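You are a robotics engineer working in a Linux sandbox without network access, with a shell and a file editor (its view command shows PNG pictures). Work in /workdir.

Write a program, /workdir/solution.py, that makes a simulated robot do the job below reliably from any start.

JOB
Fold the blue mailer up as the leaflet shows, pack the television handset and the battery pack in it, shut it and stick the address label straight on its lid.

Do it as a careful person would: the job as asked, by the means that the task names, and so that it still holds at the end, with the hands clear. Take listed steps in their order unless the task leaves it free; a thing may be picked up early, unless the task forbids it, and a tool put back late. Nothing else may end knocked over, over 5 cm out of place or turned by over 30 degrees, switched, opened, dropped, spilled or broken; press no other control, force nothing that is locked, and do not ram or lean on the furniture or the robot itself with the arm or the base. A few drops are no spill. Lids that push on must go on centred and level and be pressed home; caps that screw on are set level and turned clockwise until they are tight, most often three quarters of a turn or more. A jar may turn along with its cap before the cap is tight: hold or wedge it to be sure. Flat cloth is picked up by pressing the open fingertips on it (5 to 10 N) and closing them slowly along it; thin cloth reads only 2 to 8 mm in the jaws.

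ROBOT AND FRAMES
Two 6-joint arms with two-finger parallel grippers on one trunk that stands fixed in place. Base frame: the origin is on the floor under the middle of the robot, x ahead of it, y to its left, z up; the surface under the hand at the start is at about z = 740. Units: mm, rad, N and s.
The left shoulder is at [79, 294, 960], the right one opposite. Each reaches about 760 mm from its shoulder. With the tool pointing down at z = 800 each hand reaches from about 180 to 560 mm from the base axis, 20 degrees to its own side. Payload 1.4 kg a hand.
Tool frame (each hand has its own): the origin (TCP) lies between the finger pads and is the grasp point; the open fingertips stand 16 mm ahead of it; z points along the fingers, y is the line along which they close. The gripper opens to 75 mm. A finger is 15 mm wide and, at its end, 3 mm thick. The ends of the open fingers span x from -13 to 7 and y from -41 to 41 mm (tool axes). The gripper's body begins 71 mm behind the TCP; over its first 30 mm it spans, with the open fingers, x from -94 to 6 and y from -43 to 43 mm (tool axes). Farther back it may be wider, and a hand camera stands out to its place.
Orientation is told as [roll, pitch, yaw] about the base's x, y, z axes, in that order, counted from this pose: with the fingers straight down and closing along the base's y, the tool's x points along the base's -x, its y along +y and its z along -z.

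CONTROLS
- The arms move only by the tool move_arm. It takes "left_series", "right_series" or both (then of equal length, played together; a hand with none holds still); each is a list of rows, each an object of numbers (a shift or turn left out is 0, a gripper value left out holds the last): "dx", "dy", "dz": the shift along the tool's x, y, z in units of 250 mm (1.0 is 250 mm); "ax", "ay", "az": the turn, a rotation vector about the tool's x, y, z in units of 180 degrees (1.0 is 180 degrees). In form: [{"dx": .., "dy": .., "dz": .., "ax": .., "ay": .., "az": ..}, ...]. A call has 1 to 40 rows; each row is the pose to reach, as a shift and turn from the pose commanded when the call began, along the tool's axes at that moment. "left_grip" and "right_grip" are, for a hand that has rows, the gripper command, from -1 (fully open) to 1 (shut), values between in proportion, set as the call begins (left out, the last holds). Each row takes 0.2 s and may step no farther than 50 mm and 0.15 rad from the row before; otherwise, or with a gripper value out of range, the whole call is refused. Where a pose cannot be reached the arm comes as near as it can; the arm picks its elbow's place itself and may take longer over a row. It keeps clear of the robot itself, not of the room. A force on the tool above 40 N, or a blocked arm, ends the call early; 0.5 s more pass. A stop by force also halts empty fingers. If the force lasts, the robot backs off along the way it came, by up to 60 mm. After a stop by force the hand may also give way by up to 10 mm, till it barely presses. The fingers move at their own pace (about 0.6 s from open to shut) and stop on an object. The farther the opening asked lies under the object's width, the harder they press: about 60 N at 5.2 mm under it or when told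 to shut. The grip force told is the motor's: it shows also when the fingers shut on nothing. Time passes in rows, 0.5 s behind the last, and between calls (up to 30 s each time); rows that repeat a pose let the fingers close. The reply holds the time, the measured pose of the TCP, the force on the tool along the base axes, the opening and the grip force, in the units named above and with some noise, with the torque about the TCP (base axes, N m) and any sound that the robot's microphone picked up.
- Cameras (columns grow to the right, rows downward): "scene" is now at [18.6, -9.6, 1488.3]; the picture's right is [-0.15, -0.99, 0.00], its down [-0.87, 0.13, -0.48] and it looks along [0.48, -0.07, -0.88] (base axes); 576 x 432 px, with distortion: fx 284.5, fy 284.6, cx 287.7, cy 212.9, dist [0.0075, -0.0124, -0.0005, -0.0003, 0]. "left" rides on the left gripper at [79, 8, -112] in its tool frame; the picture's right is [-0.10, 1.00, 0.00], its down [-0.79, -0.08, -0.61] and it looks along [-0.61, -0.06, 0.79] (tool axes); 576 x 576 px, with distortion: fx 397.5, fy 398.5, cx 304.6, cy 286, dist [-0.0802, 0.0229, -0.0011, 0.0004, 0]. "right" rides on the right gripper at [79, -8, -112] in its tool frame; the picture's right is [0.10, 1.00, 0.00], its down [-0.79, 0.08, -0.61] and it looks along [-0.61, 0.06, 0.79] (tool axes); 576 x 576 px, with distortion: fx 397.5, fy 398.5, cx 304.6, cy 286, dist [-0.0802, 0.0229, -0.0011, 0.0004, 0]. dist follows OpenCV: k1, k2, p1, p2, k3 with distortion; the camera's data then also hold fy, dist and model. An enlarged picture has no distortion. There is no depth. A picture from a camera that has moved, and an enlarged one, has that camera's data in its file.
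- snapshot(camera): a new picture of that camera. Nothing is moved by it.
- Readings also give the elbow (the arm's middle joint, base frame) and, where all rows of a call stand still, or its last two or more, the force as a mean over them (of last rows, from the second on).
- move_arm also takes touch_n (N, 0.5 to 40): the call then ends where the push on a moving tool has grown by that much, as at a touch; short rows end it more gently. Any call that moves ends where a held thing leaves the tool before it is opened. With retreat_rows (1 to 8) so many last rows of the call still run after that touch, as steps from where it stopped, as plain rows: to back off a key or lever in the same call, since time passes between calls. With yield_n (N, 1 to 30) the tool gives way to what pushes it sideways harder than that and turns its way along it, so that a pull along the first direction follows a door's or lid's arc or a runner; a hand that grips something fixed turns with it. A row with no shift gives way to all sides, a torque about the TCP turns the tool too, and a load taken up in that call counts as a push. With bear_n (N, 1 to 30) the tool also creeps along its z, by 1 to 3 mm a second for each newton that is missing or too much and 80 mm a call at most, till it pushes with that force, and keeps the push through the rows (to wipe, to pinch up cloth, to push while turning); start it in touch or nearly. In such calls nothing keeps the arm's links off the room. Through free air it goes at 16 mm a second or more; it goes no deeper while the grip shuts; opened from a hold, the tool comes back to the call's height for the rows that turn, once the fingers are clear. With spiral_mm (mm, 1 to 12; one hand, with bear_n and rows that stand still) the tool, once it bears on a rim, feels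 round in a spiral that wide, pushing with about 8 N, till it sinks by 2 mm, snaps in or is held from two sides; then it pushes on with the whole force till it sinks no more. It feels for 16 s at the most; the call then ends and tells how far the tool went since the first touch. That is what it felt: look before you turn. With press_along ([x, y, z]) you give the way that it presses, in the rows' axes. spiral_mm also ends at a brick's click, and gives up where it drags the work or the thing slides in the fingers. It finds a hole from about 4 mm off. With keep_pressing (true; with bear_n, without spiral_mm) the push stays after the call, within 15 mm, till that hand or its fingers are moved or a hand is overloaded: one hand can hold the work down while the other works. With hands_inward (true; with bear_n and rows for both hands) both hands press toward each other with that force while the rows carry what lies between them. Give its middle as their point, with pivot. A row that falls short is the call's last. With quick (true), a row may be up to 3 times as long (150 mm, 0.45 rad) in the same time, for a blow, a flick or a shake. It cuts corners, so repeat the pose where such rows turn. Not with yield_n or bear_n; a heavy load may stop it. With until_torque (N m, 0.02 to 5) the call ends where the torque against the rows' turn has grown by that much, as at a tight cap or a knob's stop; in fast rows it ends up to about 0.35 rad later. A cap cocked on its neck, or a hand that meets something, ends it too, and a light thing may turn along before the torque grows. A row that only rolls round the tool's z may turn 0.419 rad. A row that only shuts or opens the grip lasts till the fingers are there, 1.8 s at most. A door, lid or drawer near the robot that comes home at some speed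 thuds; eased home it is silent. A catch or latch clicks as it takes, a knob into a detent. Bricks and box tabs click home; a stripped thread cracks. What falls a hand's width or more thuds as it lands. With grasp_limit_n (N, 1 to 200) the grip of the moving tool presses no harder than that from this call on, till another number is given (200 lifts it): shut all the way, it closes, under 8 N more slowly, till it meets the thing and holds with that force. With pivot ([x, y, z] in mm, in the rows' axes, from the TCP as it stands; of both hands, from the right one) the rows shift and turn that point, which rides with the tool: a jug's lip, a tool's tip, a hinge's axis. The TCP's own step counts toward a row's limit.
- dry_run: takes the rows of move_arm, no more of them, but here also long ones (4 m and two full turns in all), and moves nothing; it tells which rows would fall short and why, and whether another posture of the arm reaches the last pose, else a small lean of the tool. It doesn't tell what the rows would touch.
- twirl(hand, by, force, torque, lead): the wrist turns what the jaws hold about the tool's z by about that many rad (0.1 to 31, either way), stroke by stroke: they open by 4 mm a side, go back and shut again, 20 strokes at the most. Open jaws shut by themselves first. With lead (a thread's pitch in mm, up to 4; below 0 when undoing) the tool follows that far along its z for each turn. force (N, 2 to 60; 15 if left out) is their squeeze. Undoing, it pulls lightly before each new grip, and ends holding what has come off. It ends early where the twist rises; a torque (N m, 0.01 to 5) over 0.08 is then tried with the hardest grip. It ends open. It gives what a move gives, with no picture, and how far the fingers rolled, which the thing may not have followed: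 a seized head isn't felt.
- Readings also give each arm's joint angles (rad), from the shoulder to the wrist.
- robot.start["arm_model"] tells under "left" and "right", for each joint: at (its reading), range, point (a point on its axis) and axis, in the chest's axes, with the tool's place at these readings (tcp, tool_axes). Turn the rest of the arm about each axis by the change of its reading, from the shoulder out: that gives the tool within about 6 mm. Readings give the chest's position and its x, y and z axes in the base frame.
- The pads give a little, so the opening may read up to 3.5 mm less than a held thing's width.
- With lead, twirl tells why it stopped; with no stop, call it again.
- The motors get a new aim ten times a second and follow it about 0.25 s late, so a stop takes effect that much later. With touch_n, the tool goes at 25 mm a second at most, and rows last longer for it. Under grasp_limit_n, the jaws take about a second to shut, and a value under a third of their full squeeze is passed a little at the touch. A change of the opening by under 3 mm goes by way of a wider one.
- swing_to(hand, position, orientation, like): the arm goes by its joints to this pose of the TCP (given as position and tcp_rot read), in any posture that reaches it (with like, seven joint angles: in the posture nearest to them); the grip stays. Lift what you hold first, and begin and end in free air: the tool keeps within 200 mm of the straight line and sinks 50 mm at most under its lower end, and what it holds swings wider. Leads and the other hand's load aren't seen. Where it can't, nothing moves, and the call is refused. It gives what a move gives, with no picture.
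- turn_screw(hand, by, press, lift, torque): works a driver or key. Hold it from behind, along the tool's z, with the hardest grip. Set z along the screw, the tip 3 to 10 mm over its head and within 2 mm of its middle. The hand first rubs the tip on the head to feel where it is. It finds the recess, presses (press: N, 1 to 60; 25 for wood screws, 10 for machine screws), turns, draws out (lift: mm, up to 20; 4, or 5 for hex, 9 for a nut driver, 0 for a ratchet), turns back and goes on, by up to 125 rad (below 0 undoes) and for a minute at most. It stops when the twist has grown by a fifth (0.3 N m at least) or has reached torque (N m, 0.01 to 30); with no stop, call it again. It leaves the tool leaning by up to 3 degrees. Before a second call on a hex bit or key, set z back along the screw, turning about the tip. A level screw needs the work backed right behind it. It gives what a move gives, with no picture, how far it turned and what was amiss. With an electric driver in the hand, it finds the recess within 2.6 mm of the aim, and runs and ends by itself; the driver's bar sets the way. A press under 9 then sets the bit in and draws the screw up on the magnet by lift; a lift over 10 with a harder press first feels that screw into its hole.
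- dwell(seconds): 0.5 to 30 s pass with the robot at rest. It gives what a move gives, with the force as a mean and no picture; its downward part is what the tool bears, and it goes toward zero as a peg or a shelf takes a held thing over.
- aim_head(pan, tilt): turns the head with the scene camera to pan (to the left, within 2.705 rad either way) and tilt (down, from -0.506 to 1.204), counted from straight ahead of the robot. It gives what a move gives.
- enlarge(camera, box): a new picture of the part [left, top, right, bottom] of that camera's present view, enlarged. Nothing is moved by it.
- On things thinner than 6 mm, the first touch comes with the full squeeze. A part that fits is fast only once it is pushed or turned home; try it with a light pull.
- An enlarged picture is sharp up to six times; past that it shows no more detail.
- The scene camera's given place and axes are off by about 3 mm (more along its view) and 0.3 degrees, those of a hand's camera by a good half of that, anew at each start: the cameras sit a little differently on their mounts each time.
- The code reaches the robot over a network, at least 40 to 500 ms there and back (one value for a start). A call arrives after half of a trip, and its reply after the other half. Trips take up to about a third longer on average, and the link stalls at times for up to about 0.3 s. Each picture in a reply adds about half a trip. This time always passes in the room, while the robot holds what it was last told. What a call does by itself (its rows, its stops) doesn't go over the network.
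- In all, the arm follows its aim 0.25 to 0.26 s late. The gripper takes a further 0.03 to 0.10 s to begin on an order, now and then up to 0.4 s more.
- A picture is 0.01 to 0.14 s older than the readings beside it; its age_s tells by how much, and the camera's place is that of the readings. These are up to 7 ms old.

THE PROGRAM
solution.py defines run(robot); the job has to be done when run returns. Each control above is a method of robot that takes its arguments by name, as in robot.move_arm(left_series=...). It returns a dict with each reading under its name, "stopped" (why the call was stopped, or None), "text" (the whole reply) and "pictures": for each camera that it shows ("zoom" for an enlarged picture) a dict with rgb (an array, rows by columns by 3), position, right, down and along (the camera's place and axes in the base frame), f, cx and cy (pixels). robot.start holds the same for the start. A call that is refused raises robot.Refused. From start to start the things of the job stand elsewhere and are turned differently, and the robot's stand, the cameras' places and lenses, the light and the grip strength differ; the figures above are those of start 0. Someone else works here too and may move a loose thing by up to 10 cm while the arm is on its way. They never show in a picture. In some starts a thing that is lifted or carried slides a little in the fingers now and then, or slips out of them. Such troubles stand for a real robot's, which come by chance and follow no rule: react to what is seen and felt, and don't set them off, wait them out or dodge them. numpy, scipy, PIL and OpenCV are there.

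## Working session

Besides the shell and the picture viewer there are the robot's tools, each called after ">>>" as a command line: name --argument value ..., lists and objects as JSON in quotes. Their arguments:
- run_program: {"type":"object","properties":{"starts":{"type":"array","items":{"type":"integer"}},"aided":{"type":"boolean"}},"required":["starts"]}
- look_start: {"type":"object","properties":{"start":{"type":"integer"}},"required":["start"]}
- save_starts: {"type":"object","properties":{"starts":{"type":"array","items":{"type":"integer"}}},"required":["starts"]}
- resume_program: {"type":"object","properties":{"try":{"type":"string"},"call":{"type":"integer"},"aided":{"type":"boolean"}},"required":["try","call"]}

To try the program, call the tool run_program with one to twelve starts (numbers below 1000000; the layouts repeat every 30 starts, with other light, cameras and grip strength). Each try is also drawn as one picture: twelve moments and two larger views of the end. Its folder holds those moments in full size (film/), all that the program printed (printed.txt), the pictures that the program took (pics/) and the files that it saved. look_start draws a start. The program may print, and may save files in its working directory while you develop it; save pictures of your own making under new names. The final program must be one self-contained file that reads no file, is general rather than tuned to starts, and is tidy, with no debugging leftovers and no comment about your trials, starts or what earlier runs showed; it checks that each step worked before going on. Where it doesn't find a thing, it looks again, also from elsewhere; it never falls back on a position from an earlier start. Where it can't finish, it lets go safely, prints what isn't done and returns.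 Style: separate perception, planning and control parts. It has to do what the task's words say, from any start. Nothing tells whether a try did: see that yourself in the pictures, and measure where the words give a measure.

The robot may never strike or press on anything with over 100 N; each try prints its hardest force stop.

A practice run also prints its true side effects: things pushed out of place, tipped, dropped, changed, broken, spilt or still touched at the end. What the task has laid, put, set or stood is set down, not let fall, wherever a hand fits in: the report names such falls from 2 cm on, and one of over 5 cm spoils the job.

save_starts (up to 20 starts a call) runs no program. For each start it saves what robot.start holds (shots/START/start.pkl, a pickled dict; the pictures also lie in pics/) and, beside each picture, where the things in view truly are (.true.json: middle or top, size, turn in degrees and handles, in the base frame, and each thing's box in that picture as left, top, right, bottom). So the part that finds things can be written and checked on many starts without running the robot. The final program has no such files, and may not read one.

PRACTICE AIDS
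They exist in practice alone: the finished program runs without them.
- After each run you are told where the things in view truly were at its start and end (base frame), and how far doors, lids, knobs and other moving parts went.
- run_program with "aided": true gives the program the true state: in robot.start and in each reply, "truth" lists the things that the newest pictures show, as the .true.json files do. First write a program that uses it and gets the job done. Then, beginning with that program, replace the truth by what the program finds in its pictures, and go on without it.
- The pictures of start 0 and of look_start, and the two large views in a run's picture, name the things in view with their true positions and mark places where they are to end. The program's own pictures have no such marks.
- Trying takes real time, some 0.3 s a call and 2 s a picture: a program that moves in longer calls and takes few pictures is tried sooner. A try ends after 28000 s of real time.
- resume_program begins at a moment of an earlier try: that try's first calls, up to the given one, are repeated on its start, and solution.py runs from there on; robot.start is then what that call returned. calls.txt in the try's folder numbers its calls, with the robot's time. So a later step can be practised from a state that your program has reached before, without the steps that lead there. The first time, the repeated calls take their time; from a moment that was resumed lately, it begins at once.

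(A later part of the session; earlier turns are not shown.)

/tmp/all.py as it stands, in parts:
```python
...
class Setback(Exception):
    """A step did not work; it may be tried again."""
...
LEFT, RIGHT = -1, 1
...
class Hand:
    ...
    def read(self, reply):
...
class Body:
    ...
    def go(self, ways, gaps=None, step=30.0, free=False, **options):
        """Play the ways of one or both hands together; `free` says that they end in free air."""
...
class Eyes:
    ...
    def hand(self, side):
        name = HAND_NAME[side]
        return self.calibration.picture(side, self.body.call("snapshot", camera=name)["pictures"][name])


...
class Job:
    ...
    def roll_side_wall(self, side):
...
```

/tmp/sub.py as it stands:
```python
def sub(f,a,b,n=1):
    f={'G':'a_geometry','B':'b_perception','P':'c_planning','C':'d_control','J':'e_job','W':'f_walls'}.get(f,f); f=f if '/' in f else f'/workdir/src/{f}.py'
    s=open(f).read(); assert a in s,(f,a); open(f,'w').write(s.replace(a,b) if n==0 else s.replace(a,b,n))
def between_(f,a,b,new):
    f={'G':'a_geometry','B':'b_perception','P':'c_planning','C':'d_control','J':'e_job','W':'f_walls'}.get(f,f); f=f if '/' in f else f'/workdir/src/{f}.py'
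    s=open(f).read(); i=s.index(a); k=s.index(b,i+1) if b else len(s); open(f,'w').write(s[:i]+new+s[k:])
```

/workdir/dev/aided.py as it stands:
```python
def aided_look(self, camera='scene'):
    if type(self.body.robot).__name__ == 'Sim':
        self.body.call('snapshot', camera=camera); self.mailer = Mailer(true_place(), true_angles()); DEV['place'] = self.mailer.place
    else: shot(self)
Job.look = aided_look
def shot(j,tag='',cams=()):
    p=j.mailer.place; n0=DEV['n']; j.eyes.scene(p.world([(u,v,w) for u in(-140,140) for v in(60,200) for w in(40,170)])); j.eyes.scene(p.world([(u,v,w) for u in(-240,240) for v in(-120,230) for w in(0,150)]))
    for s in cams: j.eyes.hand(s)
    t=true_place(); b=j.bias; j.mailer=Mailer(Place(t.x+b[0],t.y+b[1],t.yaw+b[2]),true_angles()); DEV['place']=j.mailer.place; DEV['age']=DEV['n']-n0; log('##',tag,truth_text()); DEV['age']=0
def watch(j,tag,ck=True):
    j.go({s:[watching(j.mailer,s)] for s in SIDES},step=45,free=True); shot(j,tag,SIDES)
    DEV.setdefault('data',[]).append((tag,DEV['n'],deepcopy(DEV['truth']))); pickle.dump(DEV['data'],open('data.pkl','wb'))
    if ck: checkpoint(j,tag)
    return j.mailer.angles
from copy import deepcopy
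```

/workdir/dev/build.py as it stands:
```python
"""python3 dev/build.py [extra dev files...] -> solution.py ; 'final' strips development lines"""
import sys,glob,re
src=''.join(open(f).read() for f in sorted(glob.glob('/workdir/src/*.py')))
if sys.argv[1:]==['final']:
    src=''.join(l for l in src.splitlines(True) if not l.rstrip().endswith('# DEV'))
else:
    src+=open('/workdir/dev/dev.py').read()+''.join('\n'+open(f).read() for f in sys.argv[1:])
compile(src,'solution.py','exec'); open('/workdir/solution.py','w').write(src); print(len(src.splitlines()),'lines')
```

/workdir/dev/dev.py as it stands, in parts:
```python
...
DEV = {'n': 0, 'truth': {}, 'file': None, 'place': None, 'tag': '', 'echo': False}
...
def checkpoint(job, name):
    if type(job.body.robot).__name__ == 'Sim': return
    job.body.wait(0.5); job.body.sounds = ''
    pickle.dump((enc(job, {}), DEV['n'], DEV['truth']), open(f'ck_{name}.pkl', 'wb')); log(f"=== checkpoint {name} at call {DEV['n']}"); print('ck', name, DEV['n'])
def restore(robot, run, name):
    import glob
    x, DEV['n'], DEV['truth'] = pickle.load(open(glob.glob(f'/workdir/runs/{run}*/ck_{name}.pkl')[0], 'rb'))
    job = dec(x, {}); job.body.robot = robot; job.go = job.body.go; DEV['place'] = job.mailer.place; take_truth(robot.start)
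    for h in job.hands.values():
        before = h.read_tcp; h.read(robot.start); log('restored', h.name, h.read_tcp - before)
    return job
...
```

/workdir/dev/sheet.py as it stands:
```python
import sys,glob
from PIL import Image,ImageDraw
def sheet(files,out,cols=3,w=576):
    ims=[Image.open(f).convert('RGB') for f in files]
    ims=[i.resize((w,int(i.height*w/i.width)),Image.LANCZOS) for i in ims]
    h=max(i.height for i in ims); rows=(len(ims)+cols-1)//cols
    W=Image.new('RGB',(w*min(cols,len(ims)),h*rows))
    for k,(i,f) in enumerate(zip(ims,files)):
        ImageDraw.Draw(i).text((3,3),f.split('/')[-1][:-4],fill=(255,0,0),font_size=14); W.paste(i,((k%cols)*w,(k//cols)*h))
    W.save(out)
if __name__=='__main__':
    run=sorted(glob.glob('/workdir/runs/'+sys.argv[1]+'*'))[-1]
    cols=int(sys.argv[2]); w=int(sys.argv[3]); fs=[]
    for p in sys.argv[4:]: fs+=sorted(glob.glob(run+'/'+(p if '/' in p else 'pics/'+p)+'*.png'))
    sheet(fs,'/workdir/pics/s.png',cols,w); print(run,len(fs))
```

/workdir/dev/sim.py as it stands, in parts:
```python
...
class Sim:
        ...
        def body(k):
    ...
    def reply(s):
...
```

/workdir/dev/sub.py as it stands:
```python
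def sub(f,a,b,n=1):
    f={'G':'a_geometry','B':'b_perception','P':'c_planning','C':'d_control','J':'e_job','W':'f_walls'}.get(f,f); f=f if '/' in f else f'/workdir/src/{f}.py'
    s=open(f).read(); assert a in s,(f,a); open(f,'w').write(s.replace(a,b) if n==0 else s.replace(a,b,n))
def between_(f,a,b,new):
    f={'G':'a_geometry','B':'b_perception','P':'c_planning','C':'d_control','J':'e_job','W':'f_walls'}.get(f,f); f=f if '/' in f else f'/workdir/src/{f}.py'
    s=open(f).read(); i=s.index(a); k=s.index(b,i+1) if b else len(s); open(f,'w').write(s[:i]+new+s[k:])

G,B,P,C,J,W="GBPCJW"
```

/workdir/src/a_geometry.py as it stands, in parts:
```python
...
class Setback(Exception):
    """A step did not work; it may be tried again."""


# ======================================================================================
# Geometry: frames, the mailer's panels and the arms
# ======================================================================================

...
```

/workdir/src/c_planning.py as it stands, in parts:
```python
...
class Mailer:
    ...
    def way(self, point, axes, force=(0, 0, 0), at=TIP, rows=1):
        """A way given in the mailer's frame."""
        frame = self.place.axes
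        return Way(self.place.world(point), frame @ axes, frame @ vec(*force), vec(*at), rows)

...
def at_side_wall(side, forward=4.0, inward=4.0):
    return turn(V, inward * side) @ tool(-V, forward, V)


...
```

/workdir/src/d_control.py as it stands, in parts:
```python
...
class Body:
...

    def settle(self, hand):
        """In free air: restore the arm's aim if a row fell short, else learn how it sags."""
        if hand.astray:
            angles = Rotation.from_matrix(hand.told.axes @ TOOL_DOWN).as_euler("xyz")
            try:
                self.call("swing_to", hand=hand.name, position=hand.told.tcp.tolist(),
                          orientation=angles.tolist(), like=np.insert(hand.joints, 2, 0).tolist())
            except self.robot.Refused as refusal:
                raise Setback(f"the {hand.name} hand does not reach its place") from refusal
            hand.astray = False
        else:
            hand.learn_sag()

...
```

```bash
cd /workdir && cut -c1-220 runs/064*/log.txt; python3 dev/sheet.py 064 4 400 'pics/*'
```

```text
restored right [0.  0.4 0. ]
restored left [-0.5  0.4  0. ]
[212] pry<roll_side_wall t=500 |r[219  -2  -2] P[-7.8  0.4 -3.6] g0 plan[227   0   0][-10   0  -4] |l[-46  -5   0] P[  4.6  -0.2 -18.2] g0 plan[-45   0   2][  5   0 -20] box(414,72,-86,t0) F=83 B=83 Rfe=90 Rbe=88 Lbe=87
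[213] pry<roll_side_wall t=506 |r[193  -1  62] P[-2.4  0.1 -1.1] g0 plan[197   0  65][-3  0 -2] |l[-48  -6  -1] P[  1.5  -0.2 -18.3] g0 plan[-45   0   2][  2   0 -20] Ro=10 Rt=32 Ri=15
[214] roll_side_wall<run t=509 |r[138  -1 107] P[-1.   0.3 -0.1] g0 plan[142   1 108][-2  0  0] Ro=45 Rt=34 Ri=14
[215] roll_side_wall<run t=511 |r[122   0  87] P[-1.2  0.1 -1.6] g62 plan[125   0  84][-2  0 -1] Ro=79 Rt=29 Ri=9
[216] roll_side_wall<run t=512 |r[100  -1  62] P[-0.9  0.4 -4.1] g63 plan[100   0  59][ 0  0 -2] Rbe=90 Ro=90 Rt=48 Ri=14
[217] roll_side_wall<run t=514 |r[70 -2 59] P[-1.8  0.4 -2.1] g62 plan[72  0 59][-2  0 -2] Rfe=94 Rbe=94 Ro=91 Rt=68 Ri=12
## 62 box(414,72,-86,t0) F=83 B=83 L=-37? Rfe=94 Rbe=94 Rw=25 Ro=91 Rt=68 Ri=12 Lbe=87
[219] roll_side_wall<run t=516 |r[72 -1 51] P[-0.7  0.1 -3.4] g52 plan[74  0 51][-1  0 -3] Rfe=93 Rbe=93 Rt=84 Ri=16
[220] roll_side_wall<run t=518 |r[75 -1 41] P[ 0.1  0.4 -3.6] g46 plan[77  0 39][ 0  0 -2] F=84 Rfe=92 Rbe=92 Ro=90 Rt=88 Ri=33
[221] roll_side_wall<run t=519 |r[79  1 29] P[ 0.1  0.6 -3.3] g34 plan[83  0 27][ 0  0 -2] B=84 Rfe=90 Rbe=90 Ro=89 Rt=90 Ri=53
## 34 box(414,72,-86,t0) F=84 B=84 L=-37? Rfe=90 Rbe=90 Rw=25? Ro=89 Rt=90 Ri=53 Lbe=87
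[223] roll_side_wall<run t=522 |r[87  3 25] P[ 0.3 -0.  -1.3] g20 plan[90  0 21][0 0 0] Rbe=89 Rt=89 Ri=76
## 20 box(414,72,-86,t0) F=84 B=84 L=-37? Rfe=90 Rbe=89 Rw=25? Ro=89 Rt=88 Ri=76 Lbe=87
[225] roll_side_wall<run t=524 |r[92  4 25] P[ 0.1  0.2 -1.5] g9 plan[96  0 21][0 0 0] F=83 Rbe=90 Ro=90 Rt=69 Ri=112
## 5 box(414,72,-86,t0) F=83 B=84 L=-37? Rfe=90 Rbe=90 Rw=25? Ro=90 Rt=69 Ri=112 Lbe=87
[227] roll_side_wall<run t=526 |r[90  4 25] P[ 0.3  0.3 -1.6] g30 plan[96  0 21][0 0 0] Rfe=89 Rbe=89 Ro=89 Ri=94
[228] lift_off<roll_side_wall t=529 |r[ 90   5 124] P[0.2 0.1 0.1] g30 plan[ 90   4 125][0 0 0] B=83 Rbe=88 Rt=51 Ri=60
[229] lift_off<roll_side_wall t=531 |l[-49  -6  80] P[ 0.  -0.3 -0.3] g0 plan[-48  -6  79][0 0 0] Ro=51
## right box(414,72,-86,t0) F=83? B=83? L=-37? Rfe=89 Rbe=88? Rw=25 Ro=51 Rt=51 Ri=60 Lbe=87?
=== checkpoint right at call 235
real time 126
/workdir/runs/064_start19 8
```

View /workdir/pics/s.png

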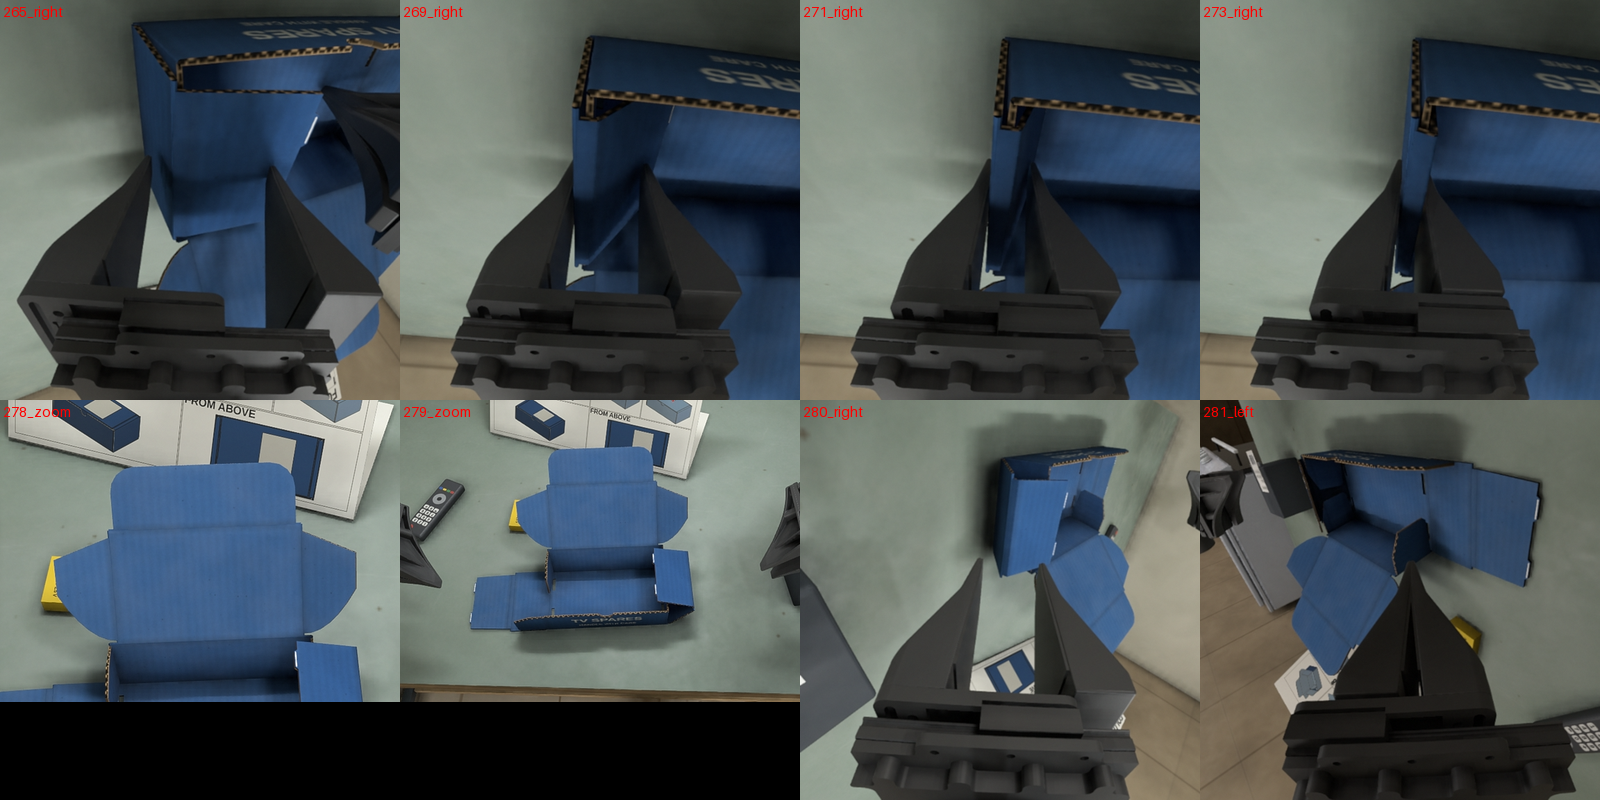

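```bash
cd /workdir && cat > dev/r6.py <<'EOF'
class Done(Exception): pass
@guarded
def run(robot):
    DEV['quiet']=('scene','hand','park','checkpoint','bear','watch','calibrate','reach'); DEV['plan']=1
    j=restore(robot,'060','ears')
    def hook(tag):
        if tag==34: raise Done
    DEV['hook']=hook
    try: j.roll_side_wall(RIGHT)
    except Done: pass
    m=j.mailer; ax=at_side_wall(RIGHT,13,0)
    def w(u,z,f,rows=3): return m.way((u,0,z),ax,(0,0,-f),rows=rows)
    j.go({RIGHT:[w(90,26,2)]},{RIGHT:20}); checkpoint(j,'g20')
    j.go({RIGHT:[w(93,24,3)]},{RIGHT:14})
    j.go({RIGHT:[w(95,22,4)]},{RIGHT:10.5})
    j.go({RIGHT:[w(95,22,6,6)]},{RIGHT:0},grasp_limit_n=15)
    for f in(12,18,24): j.go({RIGHT:[w(95,20,f)]})
    j.eyes.hand(RIGHT)
    j.go({RIGHT:[w(95,20,0)]})
    j.go({},{RIGHT:14},grasp_limit_n=200)
    j.go({},{RIGHT:24}); j.eyes.hand(RIGHT)
EOF
python3 dev/build.py dev/aided.py dev/r6.py
```

```text
1581 lines
```

>>> resume_program --try "060_start19" --call 208 --aided true

```text
start 19: the program ran to its end; ended at 522 s after 13 calls; force stops 0; side effects: order is still touched; order right side is still touched; order right inner is still touched; picture: runs/065_start19/film.png
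truly, at the start (base frame, mm): blue mailer middle [344.0, -33.0, 741.0], turned -100.0 degrees; television handset middle [586.0, 404.0, 749.0], turned -23.0 degrees; blue mailer inside top [348.0, -34.0, 743.0], turned -100.0 degrees; battery pack middle [577.0, 236.0, 748.0], turned 178.0 degrees; address label middle [426.0, -299.0, 815.0], turned -80.0 degrees; blue mailer right outer wall middle [321.0, -160.0, 741.0], turned to -0.0 degrees (shut 90.0, open 0.0); blue mailer right front ear middle [241.0, -135.0, 741.0], turned to -0.0 degrees (shut 90.0, open 0.0); blue mailer right wall top middle [315.0, -193.0, 741.0], turned to 0.0 degrees (shut 90.0, open 0.0); blue mailer front wall middle [261.0, -18.0, 741.0], turned to -0.0 degrees (shut 90.0, open 0.0); blue mailer right back ear middle [405.0, -165.0, 741.0], turned to 0.0 degrees (shut 90.0, open 0.0); blue mailer right inner wall middle [310.0, -226.0, 741.0], turned to 0.0 degrees (shut 90.0, open 0.0); blue mailer back wall middle [427.0, -48.0, 741.0], turned to -0.0 degrees (shut 90.0, open 0.0); blue mailer left front ear middle [283.0, 98.0, 741.0], turned to -0.0 degrees (shut 90.0, open 0.0); blue mailer left inner wall middle [379.0, 160.0, 741.0], turned to 0.0 degrees (shut 90.0, open 0.0); blue mailer left wall top middle [373.0, 127.0, 741.0], turned to 0.0 degrees (shut 90.0, open 0.0); blue mailer left outer wall middle [367.0, 94.0, 741.0], turned to -0.0 degrees (shut 90.0, open 0.0)
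truly, at the end (base frame, mm): blue mailer middle [414.0, 72.0, 741.0], turned -86.0 degrees; television handset middle [586.0, 404.0, 749.0], turned -23.0 degrees; blue mailer inside top [418.0, 72.0, 743.0], turned -86.0 degrees; battery pack middle [577.0, 236.0, 748.0], turned 178.0 degrees; address label middle [426.0, -299.0, 815.0], turned -80.0 degrees; blue mailer right inner wall middle [421.0, -16.0, 775.0], turned to 97.2 degrees (shut 90.0, open 0.0); blue mailer right outer wall middle [422.0, -27.0, 772.0], turned to 89.3 degrees (shut 90.0, open 0.0); blue mailer right wall top middle [421.0, -24.0, 804.0], turned to 74.3 degrees (shut 90.0, open 0.0); blue mailer right front ear middle [388.0, -26.0, 773.0], turned to 89.4 degrees (shut 90.0, open 0.0); blue mailer right back ear middle [455.0, -21.0, 773.0], turned to 89.4 degrees (shut 90.0, open 0.0); blue mailer left back ear middle [441.0, 170.0, 773.0], turned to 87.3 degrees (shut 90.0, open 0.0); blue mailer front wall middle [357.0, 67.0, 772.0], turned to 83.3 degrees (shut 90.0, open 0.0); blue mailer left outer wall middle [404.0, 200.0, 742.0], turned to 0.0 degrees (shut 90.0, open 0.0); blue mailer back wall middle [471.0, 76.0, 772.0], turned to 83.4 degrees (shut 90.0, open 0.0); blue mailer left front ear middle [348.0, 186.0, 770.0], turned to -0.6 degrees (shut 90.0, open 0.0); blue mailer left wall top middle [402.0, 234.0, 742.0], turned to 0.7 degrees (shut 90.0, open 0.0)
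truly, parts that move: blue mailer right outer wall turns from 90 (shut) to 0 (open) degrees: -0 at the start, -0 to 90.9 on the way, 89.3 at the end; blue mailer right front ear turns from 90 (shut) to 0 (open) degrees: -0 at the start, -0 to 94.8 on the way, 89.4 at the end; blue mailer right wall top turns from 90 (shut) to 0 (open) degrees: 0 at the start, 0 to 91.6 on the way, 74.3 at the end; blue mailer front wall turns from 90 (shut) to 0 (open) degrees: -0 at the start, -0 to 84.3 on the way, 83.3 at the end; blue mailer right back ear turns from 90 (shut) to 0 (open) degrees: 0 at the start, 0 to 94.5 on the way, 89.4 at the end; blue mailer right inner wall turns from 90 (shut) to 0 (open) degrees: 0 at the start, 0 to 97.2 on the way, 97.2 at the end; blue mailer back wall turns from 90 (shut) to 0 (open) degrees: -0 at the start, -0 to 84.3 on the way, 83.4 at the end; blue mailer left front ear turns from 90 (shut) to 0 (open) degrees: -0 at the start, -0.6 to -0 on the way, -0.6 at the end
ck g20 220
EXC Setback('the move was stopped: stopped in row 3 (right hand): the held thing left the tool; the commanded pose is now the measured one')
```

```bash
cd /workdir && cut -c1-220 runs/065*/log.txt | tail -n +8
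```

```text
[217] roll_side_wall<run t=516 |r[75 -1 42] P[ 0.1  0.4 -3.3] g46 plan[77  0 39][ 0  0 -2] Rfe=93 Rbe=93 Ro=90 Rt=88 Ri=32
[218] roll_side_wall<run t=518 |r[80  0 28] P[ 0.1  0.6 -2.7] g34 plan[83  0 27][ 0  0 -2] F=84 B=84 Rfe=89 Rbe=89 Ro=89 Rt=91 Ri=53
[219] run<run t=520 |r[87  1 24] P[ 0.7 -0.1 -1.3] g20 plan[90  0 26][ 0  0 -2] Rt=92 Ri=72
=== checkpoint g20 at call 220
[221] run<run t=522 |r[89  1 26] P[ 0.5  0.7 -4.2] g17 plan[93  0 24][ 0  0 -3] |l[-45  -4   3] P[  2.1   0.2 -21.5] g0 plan[-45   0   2][  2   0 -20]
      > stopped in row 3 (right hand): the held thing left the tool; the commanded pose is now the measured one F=83 B=83 Rt=72 Ri=97
Traceback (most recent call last):
  File "solution.py", line 1483, in run
    try: f(robot)
         ~^^^^^^^
  File "solution.py", line 1574, in run
    j.go({RIGHT:[w(93,24,3)]},{RIGHT:14})
    ~~~~^^^^^^^^^^^^^^^^^^^^^^^^^^^^^^^^^
  File "solution.py", line 1054, in go
    raise Setback(f"the move was stopped: {reply['stopped']}")
<run_path>.Setback: the move was stopped: stopped in row 3 (right hand): the held thing left the tool; the commanded pose is now the measured one

real time 75
```

```bash
cd /workdir && cat > /tmp/ed.py <<'EOF'
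exec(open('/workdir/dev/sub.py').read())
sub(G,'''    """A step did not work; it may be tried again."""
''','''    """A step did not work; it may be tried again."""


class Slip(Setback):
    """What the fingers held has left them."""
''')
sub(C,'''                raise Setback(f"the move was stopped: {reply['stopped']}")''','''                raise (Slip if "left the tool" in reply["stopped"] else Setback)(reply["stopped"])''')
sub(C,'''    def settle(self, hand):''','''    def insist(self, ways, gaps=None, **options):
        """Go on to the ends of the ways even if card that lay between the fingers gives way."""
        for _ in range(4):
            try:
                return self.go(ways, gaps, **options)
            except Slip:
                ways = {side: track[-1:] for side, track in ways.items()}

    def settle(self, hand):''')
EOF
python3 /tmp/ed.py; cat > dev/r7.py <<'EOF'
@guarded
def run(robot):
    DEV['quiet']=('scene','hand','park','checkpoint','bear','watch','calibrate','reach'); DEV['plan']=1
    j=restore(robot,'065','g20'); go=j.body.insist
    m=j.mailer; ax=at_side_wall(RIGHT,13,0); H=[j.hands[LEFT].way]
    def w(u,z,f,rows=3): return m.way((u,0,z),ax,(0,0,-f),rows=rows)
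    go({RIGHT:[w(95,22,4)],LEFT:H},{RIGHT:10.5})
    go({RIGHT:[w(95,22,6,6)],LEFT:H},{RIGHT:0},grasp_limit_n=15)
    for f in(12,18,24): go({RIGHT:[w(95,20,f)]})
    j.eyes.hand(RIGHT)
    go({RIGHT:[w(95,20,0)]})
    go({},{RIGHT:14},grasp_limit_n=200)
    go({},{RIGHT:24}); j.eyes.hand(RIGHT)
EOF
python3 dev/build.py dev/aided.py dev/r7.py
```

```text
1585 lines
```

>>> resume_program --try "065_start19" --call 220 --aided true

```text
start 19: the program ran to its end; ended at 537 s after 10 calls; force stops 0; side effects: order is still touched; order right dust is still touched; picture: runs/066_start19/film.png
truly, at the start (base frame, mm): blue mailer middle [344.0, -33.0, 741.0], turned -100.0 degrees; television handset middle [586.0, 404.0, 749.0], turned -23.0 degrees; blue mailer inside top [348.0, -34.0, 743.0], turned -100.0 degrees; battery pack middle [577.0, 236.0, 748.0], turned 178.0 degrees; address label middle [426.0, -299.0, 815.0], turned -80.0 degrees; blue mailer right outer wall middle [321.0, -160.0, 741.0], turned to -0.0 degrees (shut 90.0, open 0.0); blue mailer right front ear middle [241.0, -135.0, 741.0], turned to -0.0 degrees (shut 90.0, open 0.0); blue mailer right wall top middle [315.0, -193.0, 741.0], turned to 0.0 degrees (shut 90.0, open 0.0); blue mailer front wall middle [261.0, -18.0, 741.0], turned to -0.0 degrees (shut 90.0, open 0.0); blue mailer right back ear middle [405.0, -165.0, 741.0], turned to 0.0 degrees (shut 90.0, open 0.0); blue mailer right inner wall middle [310.0, -226.0, 741.0], turned to 0.0 degrees (shut 90.0, open 0.0); blue mailer back wall middle [427.0, -48.0, 741.0], turned to -0.0 degrees (shut 90.0, open 0.0); blue mailer left front ear middle [283.0, 98.0, 741.0], turned to -0.0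 degrees (shut 90.0, open 0.0); blue mailer left inner wall middle [379.0, 160.0, 741.0], turned to 0.0 degrees (shut 90.0, open 0.0); blue mailer left wall top middle [373.0, 127.0, 741.0], turned to 0.0 degrees (shut 90.0, open 0.0); blue mailer left outer wall middle [367.0, 94.0, 741.0], turned to -0.0 degrees (shut 90.0, open 0.0)
truly, at the end (base frame, mm): blue mailer middle [414.0, 71.0, 741.0], turned -86.0 degrees; television handset middle [586.0, 404.0, 749.0], turned -23.0 degrees; blue mailer inside top [418.0, 71.0, 743.0], turned -86.0 degrees; battery pack middle [577.0, 236.0, 748.0], turned 178.0 degrees; address label middle [426.0, -299.0, 815.0], turned -80.0 degrees; blue mailer right outer wall middle [421.0, -28.0, 772.0], turned to 89.6 degrees (shut 90.0, open 0.0); blue mailer right inner wall middle [420.0, -21.0, 774.0], turned to 101.1 degrees (shut 90.0, open 0.0); blue mailer right front ear middle [387.0, -27.0, 773.0], turned to 89.4 degrees (shut 90.0, open 0.0); blue mailer right back ear middle [455.0, -22.0, 773.0], turned to 89.4 degrees (shut 90.0, open 0.0); blue mailer right wall top middle [421.0, -24.0, 803.0], turned to 78.1 degrees (shut 90.0, open 0.0); blue mailer left back ear middle [441.0, 169.0, 773.0], turned to 87.3 degrees (shut 90.0, open 0.0); blue mailer left outer wall middle [405.0, 199.0, 742.0], turned to 0.5 degrees (shut 90.0, open 0.0); blue mailer front wall middle [357.0, 67.0, 772.0], turned to 83.2 degrees (shut 90.0, open 0.0); blue mailer back wall middle [472.0, 75.0, 772.0], turned to 82.6 degrees (shut 90.0, open 0.0); blue mailer left front ear middle [348.0, 185.0, 770.0], turned to -0.6 degrees (shut 90.0, open 0.0); blue mailer left wall top middle [402.0, 233.0, 742.0], turned to 0.6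 degrees (shut 90.0, open 0.0)
truly, parts that move: blue mailer right outer wall turns from 90 (shut) to 0 (open) degrees: -0 at the start, -0 to 90.9 on the way, 89.6 at the end; blue mailer right front ear turns from 90 (shut) to 0 (open) degrees: -0 at the start, -0 to 94.8 on the way, 89.4 at the end; blue mailer right wall top turns from 90 (shut) to 0 (open) degrees: 0 at the start, 0 to 91.3 on the way, 78.1 at the end; blue mailer front wall turns from 90 (shut) to 0 (open) degrees: -0 at the start, -0 to 84 on the way, 83.2 at the end; blue mailer right back ear turns from 90 (shut) to 0 (open) degrees: 0 at the start, 0 to 94.5 on the way, 89.4 at the end; blue mailer right inner wall turns from 90 (shut) to 0 (open) degrees: 0 at the start, 0 to 103.5 on the way, 101.1 at the end; blue mailer back wall turns from 90 (shut) to 0 (open) degrees: -0 at the start, -0 to 84 on the way, 82.6 at the end; blue mailer left front ear turns from 90 (shut) to 0 (open) degrees: -0 at the start, -0.6 to -0 on the way, -0.6 at the end
```

```bash
cd /workdir && cut -c1-220 runs/066*/log.txt
```

```text
restored right [ 2.6 -0.3  5.5]
restored left [0.1 0.1 0.1]
[221] insist<run t=523 |r[90  4 30] P[ 0.4  0.7 -6.9] g12 plan[95  0 22][ 0  0 -4] box(414,72,-86,t0) F=83 B=83 Rfe=90 Rbe=90 Rw=25 Ro=90 Rt=71 Ri=102 Lbe=87
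[222] insist<run t=525 Rbe=89 Ri=103
[223] insist<run t=527 |r[91  3 28] P[  0.1   0.7 -15.1] g12 plan[95  0 20][  0   0 -12]
[224] insist<run t=528 |r[92  2 26] P[  0.1   0.5 -20.1] g12 plan[95  0 20][  0   0 -18] Rfe=89 Ri=104
[225] insist<run t=530 |r[95 -5 -1] P[  1.8  -1.7 -15.5] g9 plan[95  0 20][  0   0 -24] box(414,71,-86,t0) Rfe=90 Rbe=90 Rt=79 Ri=101
[227] insist<run t=533 |r[94 -2  3] P[ 2.  -1.3  7.4] g9 plan[95  0 20][0 0 0] Rfe=89 Rbe=89 Ri=102
[228] insist<run t=535 |r[94 -2  2] P[ 1.9 -1.3  7.6] g14 plan[95  0 20][0 0 0] Rbe=90 Rt=78 Ri=101
[229] insist<run t=536 |r[94 -3  2] P[ 2.  -1.3  7.6] g24 plan[95  0 20][0 0 0] Rbe=89
real time 43
```

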